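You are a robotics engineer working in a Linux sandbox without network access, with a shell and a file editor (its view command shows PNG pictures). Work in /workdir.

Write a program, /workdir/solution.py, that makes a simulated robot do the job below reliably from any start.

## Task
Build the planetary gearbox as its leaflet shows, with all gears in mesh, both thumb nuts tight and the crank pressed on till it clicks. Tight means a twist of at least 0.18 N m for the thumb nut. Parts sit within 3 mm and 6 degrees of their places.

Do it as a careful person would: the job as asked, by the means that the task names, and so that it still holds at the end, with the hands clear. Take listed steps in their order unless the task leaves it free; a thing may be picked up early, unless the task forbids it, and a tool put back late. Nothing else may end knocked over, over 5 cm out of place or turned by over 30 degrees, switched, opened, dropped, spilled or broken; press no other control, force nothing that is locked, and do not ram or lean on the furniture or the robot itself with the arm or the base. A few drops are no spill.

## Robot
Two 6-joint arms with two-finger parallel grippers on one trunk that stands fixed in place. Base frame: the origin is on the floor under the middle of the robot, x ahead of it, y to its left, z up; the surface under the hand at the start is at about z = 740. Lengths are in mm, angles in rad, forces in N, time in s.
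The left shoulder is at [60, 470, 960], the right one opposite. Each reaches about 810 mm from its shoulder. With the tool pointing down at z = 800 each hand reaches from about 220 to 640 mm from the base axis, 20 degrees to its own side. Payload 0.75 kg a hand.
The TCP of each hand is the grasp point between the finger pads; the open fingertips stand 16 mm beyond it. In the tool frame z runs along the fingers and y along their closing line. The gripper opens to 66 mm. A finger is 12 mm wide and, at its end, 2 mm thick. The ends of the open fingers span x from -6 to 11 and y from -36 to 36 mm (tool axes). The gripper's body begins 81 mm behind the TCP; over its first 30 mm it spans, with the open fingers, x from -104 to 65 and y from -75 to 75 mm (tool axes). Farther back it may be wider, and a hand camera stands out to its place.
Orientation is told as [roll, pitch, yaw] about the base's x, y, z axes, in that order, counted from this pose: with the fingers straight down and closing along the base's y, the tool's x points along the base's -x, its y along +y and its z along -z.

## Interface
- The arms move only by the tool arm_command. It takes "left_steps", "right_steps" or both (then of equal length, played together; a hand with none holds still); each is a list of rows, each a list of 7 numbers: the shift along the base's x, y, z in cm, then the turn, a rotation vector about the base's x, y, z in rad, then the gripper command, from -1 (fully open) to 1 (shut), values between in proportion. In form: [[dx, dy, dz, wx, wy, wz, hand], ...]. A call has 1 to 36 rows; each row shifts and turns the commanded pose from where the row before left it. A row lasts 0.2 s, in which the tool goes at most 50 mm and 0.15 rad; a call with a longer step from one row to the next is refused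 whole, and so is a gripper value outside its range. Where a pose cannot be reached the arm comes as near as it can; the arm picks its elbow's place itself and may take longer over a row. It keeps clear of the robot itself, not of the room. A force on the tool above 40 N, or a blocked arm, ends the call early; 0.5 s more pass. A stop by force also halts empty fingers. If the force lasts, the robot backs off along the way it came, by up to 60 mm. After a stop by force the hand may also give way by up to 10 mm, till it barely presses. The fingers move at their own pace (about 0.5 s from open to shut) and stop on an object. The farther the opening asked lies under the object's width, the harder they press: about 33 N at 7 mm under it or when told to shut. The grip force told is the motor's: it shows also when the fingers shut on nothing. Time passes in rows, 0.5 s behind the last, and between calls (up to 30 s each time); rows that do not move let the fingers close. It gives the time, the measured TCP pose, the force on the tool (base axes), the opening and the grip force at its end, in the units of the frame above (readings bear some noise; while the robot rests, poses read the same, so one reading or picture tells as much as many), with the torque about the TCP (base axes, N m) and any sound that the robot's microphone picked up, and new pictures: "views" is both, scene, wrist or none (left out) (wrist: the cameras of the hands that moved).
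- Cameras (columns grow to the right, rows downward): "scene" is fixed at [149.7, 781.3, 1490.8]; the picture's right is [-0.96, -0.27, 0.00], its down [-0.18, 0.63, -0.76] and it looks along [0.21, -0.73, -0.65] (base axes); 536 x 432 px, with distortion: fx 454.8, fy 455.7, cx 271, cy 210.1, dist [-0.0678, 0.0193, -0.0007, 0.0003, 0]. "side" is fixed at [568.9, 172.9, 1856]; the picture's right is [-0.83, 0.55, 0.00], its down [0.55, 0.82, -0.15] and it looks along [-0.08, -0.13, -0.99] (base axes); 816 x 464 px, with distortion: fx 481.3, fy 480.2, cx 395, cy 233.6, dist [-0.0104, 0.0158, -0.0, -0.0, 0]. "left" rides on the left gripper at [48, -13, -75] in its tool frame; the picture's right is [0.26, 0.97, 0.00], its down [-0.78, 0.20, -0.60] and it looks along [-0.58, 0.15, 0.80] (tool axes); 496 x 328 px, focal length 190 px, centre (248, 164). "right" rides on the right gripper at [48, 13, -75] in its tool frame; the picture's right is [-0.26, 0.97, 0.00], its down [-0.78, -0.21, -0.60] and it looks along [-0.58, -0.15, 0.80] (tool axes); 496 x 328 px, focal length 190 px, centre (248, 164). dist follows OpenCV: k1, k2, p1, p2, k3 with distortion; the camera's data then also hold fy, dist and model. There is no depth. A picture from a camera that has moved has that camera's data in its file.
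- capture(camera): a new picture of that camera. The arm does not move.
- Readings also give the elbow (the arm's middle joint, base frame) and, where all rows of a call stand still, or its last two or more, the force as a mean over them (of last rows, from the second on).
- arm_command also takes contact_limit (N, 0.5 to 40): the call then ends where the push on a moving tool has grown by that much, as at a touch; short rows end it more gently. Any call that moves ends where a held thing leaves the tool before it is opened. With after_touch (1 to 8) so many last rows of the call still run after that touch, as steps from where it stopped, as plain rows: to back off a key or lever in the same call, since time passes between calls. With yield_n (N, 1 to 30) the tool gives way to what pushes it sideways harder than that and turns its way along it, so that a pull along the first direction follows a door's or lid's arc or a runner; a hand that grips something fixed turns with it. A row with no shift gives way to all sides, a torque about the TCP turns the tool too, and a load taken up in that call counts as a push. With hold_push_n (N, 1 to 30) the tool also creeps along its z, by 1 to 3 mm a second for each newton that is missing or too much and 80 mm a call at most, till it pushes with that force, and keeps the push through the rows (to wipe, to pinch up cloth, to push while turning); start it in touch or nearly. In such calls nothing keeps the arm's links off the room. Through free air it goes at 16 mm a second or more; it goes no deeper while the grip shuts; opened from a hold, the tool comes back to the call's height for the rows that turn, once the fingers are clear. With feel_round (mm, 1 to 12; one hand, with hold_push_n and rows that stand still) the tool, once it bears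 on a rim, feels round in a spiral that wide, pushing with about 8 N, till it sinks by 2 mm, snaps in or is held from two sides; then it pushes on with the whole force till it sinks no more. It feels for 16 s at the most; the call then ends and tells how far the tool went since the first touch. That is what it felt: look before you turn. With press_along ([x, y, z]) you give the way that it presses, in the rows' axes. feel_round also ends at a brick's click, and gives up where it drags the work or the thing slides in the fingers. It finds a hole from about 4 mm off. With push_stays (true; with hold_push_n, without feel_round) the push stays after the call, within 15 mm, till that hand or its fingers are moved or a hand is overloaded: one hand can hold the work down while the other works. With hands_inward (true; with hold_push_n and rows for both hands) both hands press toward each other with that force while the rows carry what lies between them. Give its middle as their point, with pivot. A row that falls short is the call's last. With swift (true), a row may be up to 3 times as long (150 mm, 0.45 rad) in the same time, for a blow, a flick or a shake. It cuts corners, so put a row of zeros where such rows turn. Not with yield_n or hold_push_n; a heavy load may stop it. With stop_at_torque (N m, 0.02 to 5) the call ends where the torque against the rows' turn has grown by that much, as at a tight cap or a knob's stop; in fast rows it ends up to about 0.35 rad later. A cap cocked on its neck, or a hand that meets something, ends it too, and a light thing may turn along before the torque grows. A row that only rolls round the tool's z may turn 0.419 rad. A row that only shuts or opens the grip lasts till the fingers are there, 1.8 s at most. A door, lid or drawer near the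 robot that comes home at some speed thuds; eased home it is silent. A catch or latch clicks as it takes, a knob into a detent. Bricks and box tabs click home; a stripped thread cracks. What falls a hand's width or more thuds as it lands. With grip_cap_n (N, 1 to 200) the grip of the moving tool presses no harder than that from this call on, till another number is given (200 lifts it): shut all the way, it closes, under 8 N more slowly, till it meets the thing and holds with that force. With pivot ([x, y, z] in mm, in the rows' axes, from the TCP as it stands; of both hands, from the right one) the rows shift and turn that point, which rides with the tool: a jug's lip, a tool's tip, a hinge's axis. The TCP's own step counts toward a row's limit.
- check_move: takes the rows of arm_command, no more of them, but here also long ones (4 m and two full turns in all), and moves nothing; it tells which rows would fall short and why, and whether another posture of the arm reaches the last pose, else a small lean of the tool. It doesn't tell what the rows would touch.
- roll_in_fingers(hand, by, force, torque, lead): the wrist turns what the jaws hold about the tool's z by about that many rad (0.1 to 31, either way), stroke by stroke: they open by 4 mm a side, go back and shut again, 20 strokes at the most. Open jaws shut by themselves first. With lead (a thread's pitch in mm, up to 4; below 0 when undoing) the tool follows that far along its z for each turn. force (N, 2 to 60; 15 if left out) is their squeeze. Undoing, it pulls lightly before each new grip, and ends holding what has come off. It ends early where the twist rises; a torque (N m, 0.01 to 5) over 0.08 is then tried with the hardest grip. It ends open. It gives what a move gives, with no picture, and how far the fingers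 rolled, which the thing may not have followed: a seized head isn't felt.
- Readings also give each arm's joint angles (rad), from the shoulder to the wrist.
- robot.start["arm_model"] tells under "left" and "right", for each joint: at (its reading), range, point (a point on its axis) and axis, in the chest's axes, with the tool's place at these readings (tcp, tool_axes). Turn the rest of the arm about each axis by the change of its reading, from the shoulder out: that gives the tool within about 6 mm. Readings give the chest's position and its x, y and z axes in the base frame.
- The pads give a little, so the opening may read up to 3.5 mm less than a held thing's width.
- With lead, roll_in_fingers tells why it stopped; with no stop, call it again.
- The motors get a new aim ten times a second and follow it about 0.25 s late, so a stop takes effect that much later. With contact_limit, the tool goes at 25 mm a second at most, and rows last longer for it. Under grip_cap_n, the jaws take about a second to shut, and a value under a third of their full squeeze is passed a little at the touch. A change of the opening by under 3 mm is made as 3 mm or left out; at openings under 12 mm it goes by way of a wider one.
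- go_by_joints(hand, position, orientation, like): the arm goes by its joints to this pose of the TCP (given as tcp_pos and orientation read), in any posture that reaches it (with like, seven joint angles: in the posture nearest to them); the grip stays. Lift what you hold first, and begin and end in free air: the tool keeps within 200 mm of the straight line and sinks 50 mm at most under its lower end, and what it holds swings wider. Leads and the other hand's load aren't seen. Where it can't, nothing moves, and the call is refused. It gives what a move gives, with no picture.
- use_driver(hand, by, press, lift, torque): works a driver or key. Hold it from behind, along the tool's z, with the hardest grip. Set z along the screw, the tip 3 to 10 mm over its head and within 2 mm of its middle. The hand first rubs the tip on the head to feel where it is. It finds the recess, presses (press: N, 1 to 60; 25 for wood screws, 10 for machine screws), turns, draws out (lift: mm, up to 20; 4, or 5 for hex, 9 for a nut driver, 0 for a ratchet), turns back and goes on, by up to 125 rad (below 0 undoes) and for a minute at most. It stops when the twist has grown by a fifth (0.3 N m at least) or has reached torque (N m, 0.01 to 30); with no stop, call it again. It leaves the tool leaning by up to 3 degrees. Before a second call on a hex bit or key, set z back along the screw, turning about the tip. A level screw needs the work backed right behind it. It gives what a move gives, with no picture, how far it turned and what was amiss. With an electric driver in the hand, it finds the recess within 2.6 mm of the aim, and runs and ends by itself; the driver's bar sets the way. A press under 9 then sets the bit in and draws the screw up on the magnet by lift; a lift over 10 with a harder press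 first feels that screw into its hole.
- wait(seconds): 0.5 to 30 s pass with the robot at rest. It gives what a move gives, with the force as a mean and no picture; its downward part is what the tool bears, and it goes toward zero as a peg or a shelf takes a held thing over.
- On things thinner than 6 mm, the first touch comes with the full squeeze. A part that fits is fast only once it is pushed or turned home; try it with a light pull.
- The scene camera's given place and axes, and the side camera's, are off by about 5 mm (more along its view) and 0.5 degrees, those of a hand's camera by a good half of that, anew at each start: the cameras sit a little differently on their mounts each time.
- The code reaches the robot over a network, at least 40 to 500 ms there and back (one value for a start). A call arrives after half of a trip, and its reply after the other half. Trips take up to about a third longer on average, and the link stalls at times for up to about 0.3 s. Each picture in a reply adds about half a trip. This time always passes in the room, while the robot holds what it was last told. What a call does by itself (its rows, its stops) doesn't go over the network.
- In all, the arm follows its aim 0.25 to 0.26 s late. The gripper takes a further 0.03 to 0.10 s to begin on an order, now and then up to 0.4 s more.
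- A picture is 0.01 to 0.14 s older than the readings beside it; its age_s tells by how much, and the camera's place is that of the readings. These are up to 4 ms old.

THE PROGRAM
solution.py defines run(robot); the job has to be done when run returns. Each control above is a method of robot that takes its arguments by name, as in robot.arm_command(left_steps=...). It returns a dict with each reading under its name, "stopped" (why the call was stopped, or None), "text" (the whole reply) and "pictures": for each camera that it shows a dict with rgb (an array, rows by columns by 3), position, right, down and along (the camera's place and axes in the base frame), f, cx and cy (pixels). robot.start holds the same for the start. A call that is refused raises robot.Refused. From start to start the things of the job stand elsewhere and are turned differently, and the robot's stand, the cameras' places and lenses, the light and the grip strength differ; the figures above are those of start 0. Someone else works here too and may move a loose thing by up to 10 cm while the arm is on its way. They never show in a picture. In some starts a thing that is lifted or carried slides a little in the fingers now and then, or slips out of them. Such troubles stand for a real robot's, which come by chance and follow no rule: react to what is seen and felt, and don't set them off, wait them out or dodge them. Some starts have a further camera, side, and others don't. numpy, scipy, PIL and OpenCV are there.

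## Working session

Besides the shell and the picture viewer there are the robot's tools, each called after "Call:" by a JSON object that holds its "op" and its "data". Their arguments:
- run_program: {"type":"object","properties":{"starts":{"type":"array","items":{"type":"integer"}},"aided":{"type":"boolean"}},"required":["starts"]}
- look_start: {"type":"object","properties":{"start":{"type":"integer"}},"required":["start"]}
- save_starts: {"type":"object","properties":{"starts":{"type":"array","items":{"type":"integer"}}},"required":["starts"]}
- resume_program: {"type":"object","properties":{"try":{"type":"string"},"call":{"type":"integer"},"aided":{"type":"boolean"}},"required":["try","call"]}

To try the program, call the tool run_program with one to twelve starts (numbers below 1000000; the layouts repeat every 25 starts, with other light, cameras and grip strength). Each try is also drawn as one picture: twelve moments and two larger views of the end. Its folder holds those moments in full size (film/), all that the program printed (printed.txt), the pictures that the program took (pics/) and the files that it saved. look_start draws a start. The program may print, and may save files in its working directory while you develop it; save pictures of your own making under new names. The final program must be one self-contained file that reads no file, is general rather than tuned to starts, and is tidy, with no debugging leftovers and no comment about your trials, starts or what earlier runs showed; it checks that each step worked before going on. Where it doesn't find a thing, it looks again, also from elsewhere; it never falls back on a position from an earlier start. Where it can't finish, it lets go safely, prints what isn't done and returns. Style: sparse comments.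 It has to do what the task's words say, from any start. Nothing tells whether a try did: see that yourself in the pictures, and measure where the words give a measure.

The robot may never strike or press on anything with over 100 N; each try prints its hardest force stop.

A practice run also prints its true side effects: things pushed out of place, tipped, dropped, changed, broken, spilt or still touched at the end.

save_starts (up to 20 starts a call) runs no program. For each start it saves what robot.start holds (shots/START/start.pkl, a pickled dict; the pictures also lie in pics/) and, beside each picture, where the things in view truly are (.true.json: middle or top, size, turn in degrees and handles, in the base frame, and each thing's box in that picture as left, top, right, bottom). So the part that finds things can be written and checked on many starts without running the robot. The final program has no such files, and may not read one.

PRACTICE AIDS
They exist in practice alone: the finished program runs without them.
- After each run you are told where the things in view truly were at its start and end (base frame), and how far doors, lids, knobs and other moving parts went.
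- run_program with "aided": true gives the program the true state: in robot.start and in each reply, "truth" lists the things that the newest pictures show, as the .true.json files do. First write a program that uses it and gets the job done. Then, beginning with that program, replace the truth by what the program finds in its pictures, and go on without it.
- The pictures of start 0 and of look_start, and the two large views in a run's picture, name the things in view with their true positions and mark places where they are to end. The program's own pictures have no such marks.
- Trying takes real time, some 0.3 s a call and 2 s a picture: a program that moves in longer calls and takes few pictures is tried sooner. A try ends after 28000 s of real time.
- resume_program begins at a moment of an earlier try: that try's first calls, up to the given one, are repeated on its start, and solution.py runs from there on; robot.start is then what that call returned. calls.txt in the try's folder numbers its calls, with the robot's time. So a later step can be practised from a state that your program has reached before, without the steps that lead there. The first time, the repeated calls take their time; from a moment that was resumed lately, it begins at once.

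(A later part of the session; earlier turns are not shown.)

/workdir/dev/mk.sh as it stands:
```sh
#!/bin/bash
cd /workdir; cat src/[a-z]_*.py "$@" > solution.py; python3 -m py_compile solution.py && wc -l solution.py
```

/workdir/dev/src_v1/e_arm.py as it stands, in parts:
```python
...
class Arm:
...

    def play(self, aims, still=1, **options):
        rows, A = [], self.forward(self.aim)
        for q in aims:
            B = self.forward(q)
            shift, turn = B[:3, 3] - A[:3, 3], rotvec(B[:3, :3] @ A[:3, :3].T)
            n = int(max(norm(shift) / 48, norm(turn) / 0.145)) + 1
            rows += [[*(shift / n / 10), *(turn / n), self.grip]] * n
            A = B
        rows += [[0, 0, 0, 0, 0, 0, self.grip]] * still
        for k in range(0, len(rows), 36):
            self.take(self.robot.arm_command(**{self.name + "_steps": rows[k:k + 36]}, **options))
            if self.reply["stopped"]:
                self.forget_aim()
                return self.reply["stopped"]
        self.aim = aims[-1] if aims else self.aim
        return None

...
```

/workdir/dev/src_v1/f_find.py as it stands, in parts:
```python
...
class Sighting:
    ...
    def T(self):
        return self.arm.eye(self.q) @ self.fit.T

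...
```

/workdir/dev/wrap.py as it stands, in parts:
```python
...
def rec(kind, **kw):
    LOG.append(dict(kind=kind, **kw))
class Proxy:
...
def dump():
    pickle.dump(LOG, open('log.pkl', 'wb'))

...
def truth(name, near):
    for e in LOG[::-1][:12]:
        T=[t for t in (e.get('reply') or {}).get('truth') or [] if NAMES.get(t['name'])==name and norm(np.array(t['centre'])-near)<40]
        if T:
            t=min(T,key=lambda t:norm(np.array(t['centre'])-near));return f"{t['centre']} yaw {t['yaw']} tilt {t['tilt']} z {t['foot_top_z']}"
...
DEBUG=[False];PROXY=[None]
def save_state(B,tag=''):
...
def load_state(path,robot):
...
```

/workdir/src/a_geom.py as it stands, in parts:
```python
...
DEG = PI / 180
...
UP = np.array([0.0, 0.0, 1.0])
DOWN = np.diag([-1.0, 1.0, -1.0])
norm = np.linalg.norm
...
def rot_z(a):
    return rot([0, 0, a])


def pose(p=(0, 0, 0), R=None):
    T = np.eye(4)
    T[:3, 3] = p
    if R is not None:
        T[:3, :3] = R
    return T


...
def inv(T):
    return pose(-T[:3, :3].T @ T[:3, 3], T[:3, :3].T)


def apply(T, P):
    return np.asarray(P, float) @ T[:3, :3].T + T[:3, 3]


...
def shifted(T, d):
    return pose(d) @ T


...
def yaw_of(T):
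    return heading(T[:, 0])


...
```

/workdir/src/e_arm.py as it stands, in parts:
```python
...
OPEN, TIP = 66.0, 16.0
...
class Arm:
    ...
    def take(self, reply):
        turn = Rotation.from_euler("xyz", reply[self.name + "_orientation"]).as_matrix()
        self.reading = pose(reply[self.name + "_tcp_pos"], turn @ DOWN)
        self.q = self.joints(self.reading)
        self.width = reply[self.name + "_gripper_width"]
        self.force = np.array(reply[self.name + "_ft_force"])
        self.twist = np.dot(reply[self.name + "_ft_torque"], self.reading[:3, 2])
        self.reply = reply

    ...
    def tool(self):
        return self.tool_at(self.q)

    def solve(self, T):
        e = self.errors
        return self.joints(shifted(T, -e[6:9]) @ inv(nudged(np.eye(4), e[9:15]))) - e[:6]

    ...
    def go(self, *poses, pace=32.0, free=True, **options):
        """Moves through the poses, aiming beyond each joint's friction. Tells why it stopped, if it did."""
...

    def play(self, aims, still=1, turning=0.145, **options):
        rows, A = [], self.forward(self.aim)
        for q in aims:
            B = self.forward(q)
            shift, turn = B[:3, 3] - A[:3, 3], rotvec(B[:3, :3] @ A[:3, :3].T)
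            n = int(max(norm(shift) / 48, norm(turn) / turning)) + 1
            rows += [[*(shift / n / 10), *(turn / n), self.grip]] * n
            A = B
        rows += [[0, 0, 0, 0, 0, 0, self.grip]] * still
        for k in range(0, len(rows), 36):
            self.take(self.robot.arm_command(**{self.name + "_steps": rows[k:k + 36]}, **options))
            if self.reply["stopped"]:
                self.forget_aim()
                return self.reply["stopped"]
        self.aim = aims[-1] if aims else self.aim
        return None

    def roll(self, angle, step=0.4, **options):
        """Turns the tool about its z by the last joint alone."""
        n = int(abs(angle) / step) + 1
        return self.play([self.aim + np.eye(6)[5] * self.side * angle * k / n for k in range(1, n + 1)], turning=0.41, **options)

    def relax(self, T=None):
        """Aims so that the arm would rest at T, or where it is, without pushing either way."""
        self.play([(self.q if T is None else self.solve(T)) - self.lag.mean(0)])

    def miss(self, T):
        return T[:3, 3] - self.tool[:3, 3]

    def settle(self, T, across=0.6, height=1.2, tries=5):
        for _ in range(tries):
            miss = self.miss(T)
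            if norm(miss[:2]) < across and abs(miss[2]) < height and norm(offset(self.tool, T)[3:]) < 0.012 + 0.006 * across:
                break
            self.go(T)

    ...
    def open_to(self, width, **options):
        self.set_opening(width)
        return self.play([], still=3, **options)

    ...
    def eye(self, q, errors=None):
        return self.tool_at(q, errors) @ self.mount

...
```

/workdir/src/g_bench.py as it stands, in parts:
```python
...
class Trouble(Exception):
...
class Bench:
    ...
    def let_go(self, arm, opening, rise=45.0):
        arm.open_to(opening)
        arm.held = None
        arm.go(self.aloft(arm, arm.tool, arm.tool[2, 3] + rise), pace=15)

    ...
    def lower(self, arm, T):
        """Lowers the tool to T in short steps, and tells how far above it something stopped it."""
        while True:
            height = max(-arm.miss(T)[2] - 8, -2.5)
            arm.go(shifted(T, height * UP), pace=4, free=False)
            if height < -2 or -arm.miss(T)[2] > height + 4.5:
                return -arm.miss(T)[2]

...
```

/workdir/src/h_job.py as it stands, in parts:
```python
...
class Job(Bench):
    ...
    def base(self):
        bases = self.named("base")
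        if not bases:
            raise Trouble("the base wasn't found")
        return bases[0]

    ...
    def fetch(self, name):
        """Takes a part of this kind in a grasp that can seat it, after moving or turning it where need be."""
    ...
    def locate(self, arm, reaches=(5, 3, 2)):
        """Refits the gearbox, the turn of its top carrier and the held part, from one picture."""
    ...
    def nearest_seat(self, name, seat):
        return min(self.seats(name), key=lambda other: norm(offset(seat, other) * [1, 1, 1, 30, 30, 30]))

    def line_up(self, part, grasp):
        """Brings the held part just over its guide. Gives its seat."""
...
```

```bash
cd /workdir; python3 - <<'E'
s=open('/workdir/src/e_arm.py').read()
s=s.replace("def play(self, aims, still=1, turning=0.145, **options):","def play(self, aims, still=1, **options):").replace("norm(turn) / turning","norm(turn) / 0.145")
a=s.index("    def roll(");b=s.index("    def relax(")
s=s[:a]+'''    def roll(self, angle, **options):
        """Turns the tool about its z by the last joint alone."""
        n = int(abs(angle) / 0.144) + 1
        return self.play([self.aim + np.eye(6)[5] * self.side * angle * k / n for k in range(1, n + 1)], **options)

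    def rolled(self, T, angle):
        """T turned about its z till the last joint stands at that angle."""
        return T @ pose(R=rot_z(angle - self.side * self.solve(T)[5]))

'''+s[b:]
s=s.replace("self.twist = np.dot(","self.twist = -np.dot(")
open('/workdir/src/e_arm.py','w').write(s)
s=open('/workdir/src/h_job.py').read()
s+='''
    # ------------------------------------------------ nuts and crank

    def regrip(self, arm, nut, angle):
        """Takes a nut on its stud anew, with the wrist turned back to that angle. Gives the wrist's own drag."""
        def target():
            return arm.rolled(pose(apply(self.base.T, [*nut.seat[:2, 3], 87 + TIP]), DOWN), angle)
        arm.relax()
        arm.open_to(39)
        arm.held = None
        arm.go(shifted(arm.tool, 4 * UP))
        arm.go(shifted(target(), 4 * UP))
        drag = -arm.twist
        self.locate(arm)
        arm.settle(target(), 0.6, 1.2)
        arm.relax(target())
        arm.open_to(0)
        if abs(arm.width - 24.5) > 4:
            raise Trouble("the nut wasn't gripped")
        return drag

    def screw_down(self, arm, nut):
        drags = []
        stopped = arm.roll(2.5 - arm.side * arm.q[5], stop_at_torque=0.12)
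        for _ in range(20):
            drags.append(self.regrip(arm, nut, -2.5))
            self.say(arm, nut, f'grip {drags[-1]:.2f}')
            if stopped and self.tighten(arm, np.mean(drags)):
                return
            stopped = arm.roll(2.5 - arm.side * arm.q[5], still=0, stop_at_torque=0.12)
            self.say(arm, nut, 'fwd')
        raise Trouble("the nut doesn't get tight")

    def tighten(self, arm, drag):
        """Turns on in small steps, and tells whether the nut took enough twist."""
        peak = 0.0
        for step in range(30):
            arm.roll(0.03, still=2)
            twist = arm.twist - drag
            print(round(twist, 2), end=' ')
            peak = max(peak, twist)
            if peak > 0.27 or twist < peak - 0.12 or (step > 5 and peak < 0.08):
                break
        return peak > 0.22
'''
open('/workdir/src/h_job.py','w').write(s)
E
cat > dev/t6.py <<'E'
def info(r): return [l for l in r['text'].split('\n') if not l.startswith(('left','right','chest'))]
def say(B,a,part,tag):
    if tag!='fwd': print(tag,B.robot.n,(truth('nut',part.middle) or '')[:35],'base',(B.base.T[:2,3]).round(1),round(yaw_of(B.base.T)/DEG,1),a.width,end=' ')
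    else: print('| q5 %.2f tw %.2f'%(a.q[5],a.twist),(a.reply['stopped'] or '')[30:90])
Job.say=say
def report(self, part, seat, short):
    a=next(a for a in self.arms if a.held is part)
    print('  ',part.name,a.name,'n',self.robot.n,'short',round(short,1),'miss',a.miss(self.base.T@seat@inv(a.carried))[:2],'F',a.force,'w',a.width)
Job.report=report
def run(robot):
    robot=PROXY[0]=Proxy(robot);rec('start',reply=robot.start)
    try:
        B=load_state('/workdir/runs/017_start13/state673.pkl',robot);DEBUG[0]=True;robot.n=673
        a=next(a for a in B.arms if a.held);part=a.held
        seat=B.nearest_seat('nut',inv(B.base.T)@a.tool@a.carried)
        for k in range(2):
            print('short',B.lower(a,B.base.T@shifted(seat,6*UP)@inv(a.carried)));part.seat=seat
            B.screw_down(a,part);a.relax();B.let_go(a,39);B.locate(a);print('\ndone',robot.n,truth('nut',part.middle));save_state(B)
            if k==0:
                part,grasp=B.fetch('nut');a=grasp.arm;seat=B.line_up(part,grasp)
    finally: dump()
E
dev/mk.sh dev/wrap.py dev/t6.py
```

```text
1624 solution.py
```

Call:
{"op": "resume_program", "data": {"try": "017_start13", "call": 673, "aided": true}}

```text
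start 13: the program ran to its end; ended at 1890 s after 330 calls; force stops 0; side effects: none; picture: runs/022_start13/film.png
truly, at the start (base frame, mm): gearbox base middle [413.0, 14.0, 786.0], turned 82.0 degrees; thrust bearing middle [542.0, -314.0, 744.0], turned 108.0 degrees; pulley carrier middle [587.0, -77.0, 755.0], turned -160.0 degrees; geared carrier middle [647.0, -373.0, 756.0], turned 57.0 degrees; ring gear middle [533.0, 231.0, 750.0], turned -115.0 degrees; ring gear middle [356.0, 192.0, 750.0], turned -10.0 degrees; planet gear middle [572.0, -260.0, 747.0], turned 17.0 degrees; planet gear middle [406.0, -216.0, 747.0], turned -60.0 degrees; planet gear middle [380.0, -352.0, 747.0], turned 99.0 degrees; planet gear middle [338.0, -183.0, 747.0], turned -160.0 degrees; planet gear middle [473.0, -159.0, 747.0], turned -129.0 degrees; planet gear middle [313.0, -265.0, 747.0], turned -156.0 degrees; sun gear middle [586.0, -189.0, 758.0], turned 72.0 degrees; bridge bar middle [307.0, 22.0, 744.0], turned -86.0 degrees; thumb nut middle [612.0, 24.0, 747.0], turned 153.0 degrees; thumb nut middle [347.0, 371.0, 747.0], turned -120.0 degrees
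truly, at the end (base frame, mm): gearbox base middle [348.0, 14.0, 786.0], turned 48.0 degrees; pulley carrier middle [346.0, 7.0, 774.0], turned -101.0 degrees; geared carrier middle [341.0, 11.0, 792.0], turned -158.0 degrees; ring gear middle [347.0, 13.0, 781.0], turned -131.0 degrees; ring gear middle [347.0, 14.0, 801.0], turned 49.0 degrees; planet gear middle [351.0, 43.0, 803.0], turned 56.0 degrees; planet gear middle [376.0, 24.0, 783.0], turned 92.0 degrees; planet gear middle [320.0, 3.0, 803.0], turned 85.0 degrees; planet gear middle [342.0, -16.0, 783.0], turned -118.0 degrees; planet gear middle [371.0, -4.0, 803.0], turned 147.0 degrees; planet gear middle [325.0, 34.0, 783.0], turned 123.0 degrees; sun gear middle [347.0, 14.0, 814.0], turned -176.0 degrees; bridge bar middle [347.0, 14.0, 815.0], turned -131.0 degrees; thumb nut middle [306.0, -33.0, 826.0], turned 119.0 degrees; thumb nut middle [389.0, 60.0, 826.0], turned 156.0 degrees; hand crank middle [272.0, -108.0, 750.0], turned -166.0 degrees
short -2.2021193105509838
grip 0.04 686 [390.0, 52.0, 831.0] yaw 66.0 tilt  base [350.6   3. ] 51.7 23.2 | q5 -2.49 tw 0.11 
grip 0.07 700 [390.0, 54.0, 831.0] yaw 142.0 tilt base [350.6   4.2] 52.2 24.8 | q5 -2.48 tw 0.10 
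grip 0.08 714 [391.0, 55.0, 830.0] yaw -143.0 til base [351.7   5.7] 52.2 24.3 | q5 -2.48 tw 0.11 
grip 0.10 728 [389.0, 57.0, 829.0] yaw -72.0 tilt base [351.8   7. ] 52.7 24.0 | q5 -2.49 tw 0.10 
grip 0.11 742 [392.0, 58.0, 828.0] yaw 8.0 tilt 0 base [353.2   9. ] 52.5 24.8 | q5 -2.48 tw 0.05 
grip 0.07 756 [392.0, 60.0, 828.0] yaw 81.0 tilt  base [353.3  10.2] 52.3 24.3 | q5 -2.48 tw 0.12 
grip 0.10 767 [391.0, 61.0, 827.0] yaw 150.0 tilt base [352.8  10.9] 53.1 24.3 | q5 -2.49 tw 0.13 
grip 0.07 779 [390.0, 62.0, 826.0] yaw -129.0 til base [352.2  11.4] 53.7 24.8 | q5 0.99 tw -0.32  the torque grew by the amount asked; the commanded pose is 
grip 0.07 792 [390.0, 62.0, 826.0] yaw 165.0 tilt base [352.5  11.8] 53.8 23.2 0.17 0.21 0.27 
done 799 [390.0, 62.0, 826.0] yaw 161.0 tilt 0 z [819.0, 833.0]
short -1.5610842416189143
grip 0.04 872 [317.0, -38.0, 831.0] yaw -1.0 tilt base [352.   12.4] 53.8 24.3 | q5 -2.49 tw 0.14 
grip 0.11 886 [314.0, -37.0, 831.0] yaw 79.0 tilt base [350.   12.4] 52.3 24.8 | q5 -2.49 tw 0.13 
grip 0.05 899 [313.0, -37.0, 830.0] yaw 153.0 til base [349.4  12.2] 51.9 23.2 | q5 -2.49 tw 0.08 
grip 0.12 913 [311.0, -37.0, 829.0] yaw -135.0 ti base [348.4  12.5] 51.6 24.6 | q5 -2.49 tw 0.10 
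grip 0.06 924 [310.0, -36.0, 828.0] yaw -59.0 til base [348.   12.5] 51.2 24.6 | q5 -2.49 tw 0.08 
grip 0.08 938 [310.0, -37.0, 828.0] yaw 14.0 tilt base [347.4  12.4] 50.8 23.0 | q5 -2.49 tw 0.12 
grip 0.09 952 [309.0, -36.0, 827.0] yaw 87.0 tilt base [347.4  12.7] 50.3 24.6 | q5 -2.49 tw 0.21 
grip 0.13 966 [307.0, -34.0, 826.0] yaw 162.0 til base [347.2  13.1] 49.7 24.6 | q5 2.15 tw -0.24 the torque grew by the amount asked; the commanded pose is n
grip 0.08 979 [307.0, -34.0, 826.0] yaw 142.0 til base [346.   13.7] 48.7 23.2 0.1 0.07 0.09 0.12 0.11 0.17 0.16 0.14 0.23 0.22 0.21 0.22 0.22 0.21 0.2 0.26 0.27 0.25 0.26 0.3 
done 1003 [306.0, -33.0, 826.0] yaw 119.0 tilt 0 z [819.0, 833.0]
```

```bash
cd /workdir && wc -l src/*.py dev/*.py && cat dev/mk.sh && cat src/a_geom.py src/b_shape.py src/c_parts.py
```

```text
   104 src/a_geom.py
   135 src/b_shape.py
    64 src/c_parts.py
   160 src/d_vision.py
   253 src/e_arm.py
   212 src/f_find.py
   327 src/g_bench.py
   279 src/h_job.py
    29 dev/cal5.py
    34 dev/cal5b.py
    13 dev/crop.py
    29 dev/det.py
    53 dev/dims.py
     8 dev/dims2.py
    33 dev/dims3.py
    38 dev/dry.py
    29 dev/fing0.py
    57 dev/fing1.py
    21 dev/fits.py
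    21 dev/home.py
    21 dev/hyst.py
    10 dev/hyst2.py
    23 dev/kin.py
    17 dev/lag.py
     9 dev/layouts.py
    35 dev/lib.py
    34 dev/ov.py
    16 dev/plot.py
    32 dev/pnp0.py
     5 dev/prof.py
    14 dev/sheet.py
    11 dev/show.py
     9 dev/summ.py
    15 dev/t1.py
    25 dev/t2.py
    15 dev/t3.py
    23 dev/t4.py
    18 dev/t5.py
    21 dev/t6.py
    11 dev/tri.py
    69 dev/wrap.py
    26 dev/x1.py
    49 dev/x_lib.py
  2407 total
#!/bin/bash
cd /workdir; cat src/[a-z]_*.py "$@" > solution.py; python3 -m py_compile solution.py && wc -l solution.py
"""Builds the planetary gearbox with two soft arms, guided by the hand cameras."""
import functools
import itertools

import cv2
import numpy as np
from scipy.spatial import ConvexHull
from scipy.spatial.transform import Rotation

PI = np.pi
DEG = PI / 180
TABLE = 740.0
UP = np.array([0.0, 0.0, 1.0])
DOWN = np.diag([-1.0, 1.0, -1.0])
norm = np.linalg.norm


# ---------------------------------------------------------------- poses

def rot(w):
    return cv2.Rodrigues(np.asarray(w, float))[0]


def rotvec(R):
    axis = np.array([R[2, 1] - R[1, 2], R[0, 2] - R[2, 0], R[1, 0] - R[0, 1]]) / 2
    cosine = (np.trace(R) - 1) / 2
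    return unit(axis) * np.arctan2(norm(axis), cosine) if cosine > -0.9 else Rotation.from_matrix(R).as_rotvec()


def rot_y(a):
    return rot([0, a, 0])


def rot_z(a):
    return rot([0, 0, a])


def pose(p=(0, 0, 0), R=None):
    T = np.eye(4)
    T[:3, 3] = p
    if R is not None:
        T[:3, :3] = R
    return T


def flat_pose(x, y, z=TABLE, yaw=0.0):
    return pose([x, y, z], rot_z(yaw))


def inv(T):
    return pose(-T[:3, :3].T @ T[:3, 3], T[:3, :3].T)


def apply(T, P):
    return np.asarray(P, float) @ T[:3, :3].T + T[:3, 3]


def nudged(T, x):
    """T shifted by x[:3] and turned by x[3:], in its own axes."""
    return T @ pose(x[:3], rot(x[3:]))


def offset(A, B):
    D = inv(A) @ B
    return np.r_[D[:3, 3], rotvec(D[:3, :3])]


def shifted(T, d):
    return pose(d) @ T


def turned(T, w, about):
    return pose(about) @ pose(R=rot(w)) @ pose(-np.asarray(about, float)) @ T


def unit(v):
    return v / (norm(v, axis=-1, keepdims=True) + 1e-12)


def wrap(a, period=2 * PI):
    return (a + period / 2) % period - period / 2


def heading(v):
    return np.arctan2(v[1], v[0])


def yaw_of(T):
    return heading(T[:, 0])


def tilt_of(T):
    return np.arccos(np.clip(T[2, 2], -1, 1))


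def polar(r, a):
    return np.array([r * np.cos(a), r * np.sin(a), 0.0])


def aligning(a, b):
    """The shortest rotation vector that takes direction a to b."""
    axis = np.cross(a, b)
    return unit(axis) * np.arctan2(norm(axis), np.dot(a, b))


# ---------------------------------------------------------------- shapes

class Shape:
    """A part made of upright cylinders (x, y, r, z0, z1), convex blocks and bores.

    It keeps sample points along its edges, and voxels to tell what it hides."""
    CELL = 0.5

    def __init__(self, paint, rounds=(), blocks=(), bores=(), metal=(), spacing=1.6):
        self.paint, self.spacing = paint, spacing
        self.rounds = [(*c, True) for c in rounds] + [(*c, False) for c in metal]
        corners = [np.array([[x - r, y - r, z0], [x + r, y + r, z1]]) for x, y, r, z0, z1, _ in self.rounds]
        corners = np.vstack(corners + list(blocks))
        self.low, self.high = corners.min(0), corners.max(0)
        self.origin = self.low - 2 * self.CELL
        self.solid = np.zeros(((self.high - self.origin) / self.CELL).astype(int) + 3, bool)
        edges = []
        for x, y, r, z0, z1, painted in self.rounds:
            self._fill_round(x, y, r, z0, z1, True)
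            edges += [self._rim(x, y, r, z0, 1, -1, painted), self._rim(x, y, r, z1, 1, 1, painted)]
        cut = [(x, y, r, z0, z1, False) for x, y, r, z0, z1 in bores]
        for c in cut:
            self._fill_round(*c)
        for block in blocks:
            edges += self._add_block(block)
        for c in cut:
            if c[2] < 20:
                self._fill_round(*c)
        for x, y, r, z0, z1 in bores:
            edges += [self._rim(x, y, r, z0, -1, -1, True), self._rim(x, y, r, z1, -1, 1, True)]
        edges = np.vstack(edges)
        P, N1, N2 = edges[:, :3], edges[:, 6:9], edges[:, 9:12]
        free = ~self.holds(P + 0.7 * N1 - 0.3 * N2) & ~self.holds(P + 0.7 * N2 - 0.3 * N1)
        blunt = (N1 * N2).sum(1) > 0.5
        self.edges = edges[np.where(blunt, ~self.holds(P + 0.6 * unit(N1 + N2)), free)]
        sides = [self._rim(x, y, r, z, 1, 1, 0)[:, :3] for x, y, r, z0, z1, _ in self.rounds for z in np.arange(z0 + 4, z1, 6)]
        skin = np.vstack([self.edges[:, :3], *sides])
        self.skin = skin[np.unique((skin / 3).round(), axis=0, return_index=True)[1]]

    def _cells(self, low, high):
        a, b = ((np.array([low, high]) - self.origin) / self.CELL).astype(int)
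        box = tuple(slice(max(i, 0), min(j + 1, n)) for i, j, n in zip(a, b, self.solid.shape))
        axes = [(np.arange(s.start, s.stop) + 0.5) * self.CELL + o for s, o in zip(box, self.origin)]
        return self.solid[box], np.meshgrid(*axes, indexing="ij", sparse=True)

    def _fill_round(self, x, y, r, z0, z1, value):
        cells, (X, Y, Z) = self._cells([x - r, y - r, z0], [x + r, y + r, z1])
        cells[((X - x) ** 2 + (Y - y) ** 2 < r * r) & (Z > z0) & (Z < z1)] = value

    def _rim(self, x, y, r, z, outward, upward, painted):
        a = np.linspace(0, 2 * PI, max(16, int(2 * PI * r / self.spacing)), endpoint=False)
        c, s, o = np.cos(a), np.sin(a), np.zeros(len(a))
        return np.c_[x + r * c, y + r * s, o + z, -s, c, o, outward * c, outward * s, o, o, o, o + upward, o + painted]

    def _add_block(self, V):
        hull = ConvexHull(V)
        cells, (X, Y, Z) = self._cells(V.min(0), V.max(0))
        inside = True
        for a, b, c, d in np.unique(hull.equations.round(5), axis=0):
            inside = inside & (a * X + b * Y + c * Z + d < 0)
        cells |= inside
        edges = []
        for i, others in enumerate(hull.neighbors):
            for j in others[others > i]:
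                n1, n2 = hull.equations[i, :3], hull.equations[j, :3]
                if n1 @ n2 < 0.99:
                    a, b = V[np.intersect1d(hull.simplices[i], hull.simplices[j])]
                    n = int(norm(b - a) / self.spacing + 0.3)
                    along = (np.arange(n)[:, None] + 0.5) / max(n, 1)
                    edges.append(np.c_[a + along * (b - a), np.tile(np.r_[unit(b - a), n1, n2, 1], (n, 1))])
        return edges

    def holds(self, P):
        i = ((P - self.origin) / self.CELL).astype(np.int32)
        np.clip(i, 0, np.array(self.solid.shape, np.int32) - 1, out=i)
        return self.solid[i[..., 0], i[..., 1], i[..., 2]]

    def blocks_rays(self, eye, P, beyond=False):
        """Whether the part lies on the way from the eye to each point (or behind it)."""
        length = norm(P - eye, axis=1)
        D = (P - eye) / length[:, None] + 1e-9
        a, b = (self.low - eye) / D, (self.high - eye) / D
        near, far = np.maximum(np.minimum(a, b).max(1), 0), np.maximum(a, b).min(1)
        near, far = (np.maximum(near, length), far) if beyond else (near, np.minimum(far, length))
        hit = np.zeros(len(P), bool)
        k = np.flatnonzero(far > near)
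        if len(k):
            n = int(min((far - near)[k].max() / 0.9, 70)) + 2
            t = near[k, None] + (far - near)[k, None] * np.linspace(0, 1, n)
            hit[k] = self.holds(eye + t[..., None] * D[k, None]).any(1)
        return hit

    def outline(self, eye):
        """The edge points seen from the eye: place, tangent, outward direction, and whether
        the part's paint ends there."""
        rows = [self.edges]
        for x, y, r, z0, z1, painted in self.rounds:
            d = eye[:2] - [x, y]
            if norm(d) > r + 1:
                z = np.arange(z0 + 1, z1 - 0.5, self.spacing)
                for side in (-1, 1):
                    n = polar(1, heading(d) + side * np.arccos(r / norm(d)))
                    toward = 0.1 * np.r_[unit(d), 0]
                    row = np.r_[x + r * n[0], y + r * n[1], 0, UP, n + toward, n - toward, painted]
                    rows.append(row + np.outer(z, np.eye(13)[2]))
        E = np.vstack(rows)
        view = unit(eye - E[:, :3])
        f1, f2 = (E[:, 6:9] * view).sum(1), (E[:, 9:12] * view).sum(1)
        rim = (f1 > 0) != (f2 > 0)
        crease = (np.minimum(f1, f2) > 0.15) & ((E[:, 6:9] * E[:, 9:12]).sum(1) < 0.3)
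        keep = (rim | crease) & (np.abs((E[:, 3:6] * view).sum(1)) < 0.97)
        E, view, rim = E[keep], view[keep], rim[keep]
        P, mean = E[:, :3], unit(E[:, 6:9] + E[:, 9:12])
        out = unit(np.cross(E[:, 3:6], view))
        out *= np.where((out * mean).sum(1) < 0, -1, 1)[:, None]
        probe = P + 0.6 * np.where(rim[:, None], out, mean)
        seen = ~self.blocks_rays(eye, probe)
        border = rim & (E[:, 12] > 0) & ~self.blocks_rays(eye, probe + 0.3 * out, beyond=True)
        return P[seen], E[seen, 3:6], out[seen], border[seen]


def slab(outline, z0, z1):
    return np.array([[x, y, z] for z in (z0, z1) for x, y in outline], float)


def around(block, n, phase=0.0):
    return [block @ rot_z(phase + 2 * PI * k / n).T for k in range(n)]


def tooth(root, tip, root_half, tip_half, z0, z1, point=2.0, drop=1.5):
    """A tooth on the x axis, with pointed ends."""
    flanks = slab([(root, -root_half), (root, root_half), (tip, -tip_half), (tip, tip_half)], z0 + point, z1 - point)
    return np.vstack([flanks, [[root, 0, z0], [root, 0, z1], [tip, 0, z0 + drop], [tip, 0, z1 - drop]]])


# ---------------------------------------------------------------- the parts

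STUD_X, PIN_R = 62.0, 30.0
D = dict(plate=10.0, foot=4.0, px=77.3, py=54.3, spacer_r=8.6, spacer_h=31.0, stud_r=2.5, stud_h=92.0, post_r=4.8, post_h=65.0, th_r=2.5, th_z=82.0, sx=62.0,
         root=12.0, tip=17.1, rh=2.2, th=0.6, point=1.4, drop=0.9, pl_hole=5.2, pl_phase=0.0,
         ring_r=54.5, ring_root=47.8, ring_tip=43.0, rrh=3.1, rth=0.7, ear_r=8.3, ear_hole=3.9, ring_phase=0.0, rpoint=1.8, rdrop=0.6,
         g_r=23.7, g_h=12.0, g_p0=12.0, g_p1=17.0, g_top=29.0, pin=5.0, pin_r=30.0, arm_end=37.3, arm_w=6.3, arm_root=13.0, arm_w0=12.0, hub_r=16.0, c_hole=5.2,
         r_p0=15.0, r_p1=20.0, r_top=32.2, r_phase=0.0,
         s_h=15.0, s_r1=9.0, s_h1=25.0, s_r2=6.0, s_top=36.0, s_phase=0.0,
         b_hole=5.3, b_r=12.0, b_h=9.0, br_hole=9.5, br_ear=3.2, n_r=12.5, n_z=4.0, n_hole=3.3,
         k_hub=12.0, k_hub_h=14.0, k_len=35.5, k_w=7.0, k_end=42.0, k_a1=8.0, k_knob=6.2, k_top=31.0, k_hole=6.2)


def build(name, D=D):
    from types import SimpleNamespace
    d = SimpleNamespace(**D)

    def gear(z1, phase):
        return around(tooth(d.root - 0.5, d.tip, d.rh, d.th, 0, z1, d.point, d.drop), 12, phase)

    def arms(z0, z1):
        return around(slab([(d.arm_root - 8, -d.arm_w0), (d.arm_root - 8, d.arm_w0), (d.arm_end, -d.arm_w), (d.arm_end, d.arm_w)], z0, z1), 3)

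    def pins(z0, z1):
        return [(*polar(d.pin_r, k * 2 * PI / 3)[:2], d.pin, z0, z1) for k in range(3)]

    def rect(x, y, z):
        return slab([(-x, -y), (x, -y), (x, y), (-x, y)], 0, z)
    if name == "base":
        studs = [(s * d.sx, 0, r, z0, z1) for s in (-1, 1) for r, z0, z1 in ((d.spacer_r, d.plate, d.spacer_h), (d.stud_r, d.spacer_h, d.th_z), (d.th_r, d.th_z, d.stud_h))]
        return Shape(None, studs + [(0, 0, d.post_r, d.plate, d.post_h)], [rect(d.px, d.py, d.plate - d.foot) + d.foot * UP], spacing=2.5)
    if name == "bearing":
        return Shape(None, [(0, 0, d.b_r, 0, d.b_h)], bores=[(0, 0, d.b_hole, 0, d.b_h)], spacing=1.0)
    if name == "planet":
        return Shape("yellow", [(0, 0, d.root, 0, 14)], gear(14, d.pl_phase), [(0, 0, d.pl_hole, 0, 14)], spacing=1.3)
    if name == "ring":
        return Shape("blue", [(0, 0, d.ring_r, 0, 20)] + [(s * d.sx, 0, d.ear_r, 0, 20) for s in (-1, 1)],
                     around(tooth(d.ring_root + 0.5, d.ring_tip, d.rrh, d.rth, 0, 20, d.rpoint, d.rdrop), 36, d.ring_phase),
                     [(0, 0, d.ring_root, 0, 20)] + [(s * d.sx, 0, d.ear_hole, 0, 20) for s in (-1, 1)], spacing=2.2)
    if name == "green":
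        return Shape("green", [(0, 0, d.g_r, 0, d.g_h), (0, 0, d.hub_r, d.g_h, d.g_p1)], arms(d.g_p0, d.g_p1), [(0, 0, d.c_hole, 0, d.g_p1)], pins(d.g_p1, d.g_top))
    if name == "red":
        return Shape("red", [(0, 0, d.root, 0, d.r_p0), (0, 0, d.hub_r, d.r_p0, d.r_p1)], arms(d.r_p0, d.r_p1) + gear(d.r_p0 + 1, d.r_phase),
                     [(0, 0, d.c_hole, 0, d.r_p1)], pins(d.r_p1, d.r_top))
    if name == "sun":
        return Shape(None, [(0, 0, d.root, 0, d.s_h), (0, 0, d.s_r1, d.s_h, d.s_h1), (0, 0, d.s_r2, d.s_h1, d.s_top)], gear(d.s_h, d.s_phase), spacing=1.3)
    if name == "bridge":
        return Shape("black", blocks=[rect(72, 18, 8)], bores=[(0, 0, d.br_hole, 0, 8)] + [(s * d.sx, 0, d.br_ear, 0, 8) for s in (-1, 1)], spacing=2.0)
    if name == "nut":
        return Shape("black", [(0, 0, d.n_r, d.n_z, 14)], bores=[(0, 0, d.n_hole, 0, 14)], metal=[(0, 0, 8, 0, d.n_z)], spacing=1.0)
    if name == "crank":
        return Shape("orange", [(0, 0, d.k_hub, 0, d.k_hub_h), (d.k_len, 0, d.k_knob, d.k_a1, d.k_top)],
                     [slab([(8, -d.k_w), (8, d.k_w), (d.k_end, -d.k_w), (d.k_end, d.k_w)], 0, d.k_a1)], [(0, 0, d.k_hole, 0, d.k_hub_h)], spacing=1.2)


SHAPES = {n: build(n) for n in "base bearing planet ring green red sun bridge nut crank".split()}


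PERIOD = dict(base=PI, bearing=0, planet=PI / 6, ring=PI, green=2 * PI / 3, red=2 * PI / 3, sun=PI / 6, bridge=PI, nut=0, crank=2 * PI)
COUNT = dict(base=1, bearing=1, planet=6, ring=2, green=1, red=1, sun=1, bridge=1, nut=2, crank=1)
# How the parts can lie on the table: upright, but the crank also on either side.
RESTS = {name: [np.eye(4)] for name in SHAPES}
RESTS["crank"] += [pose([0, 0, 12], rot_y(6.8 * DEG) @ rot([side * 92 * DEG, 0, 0])) for side in (-1, 1)]
```

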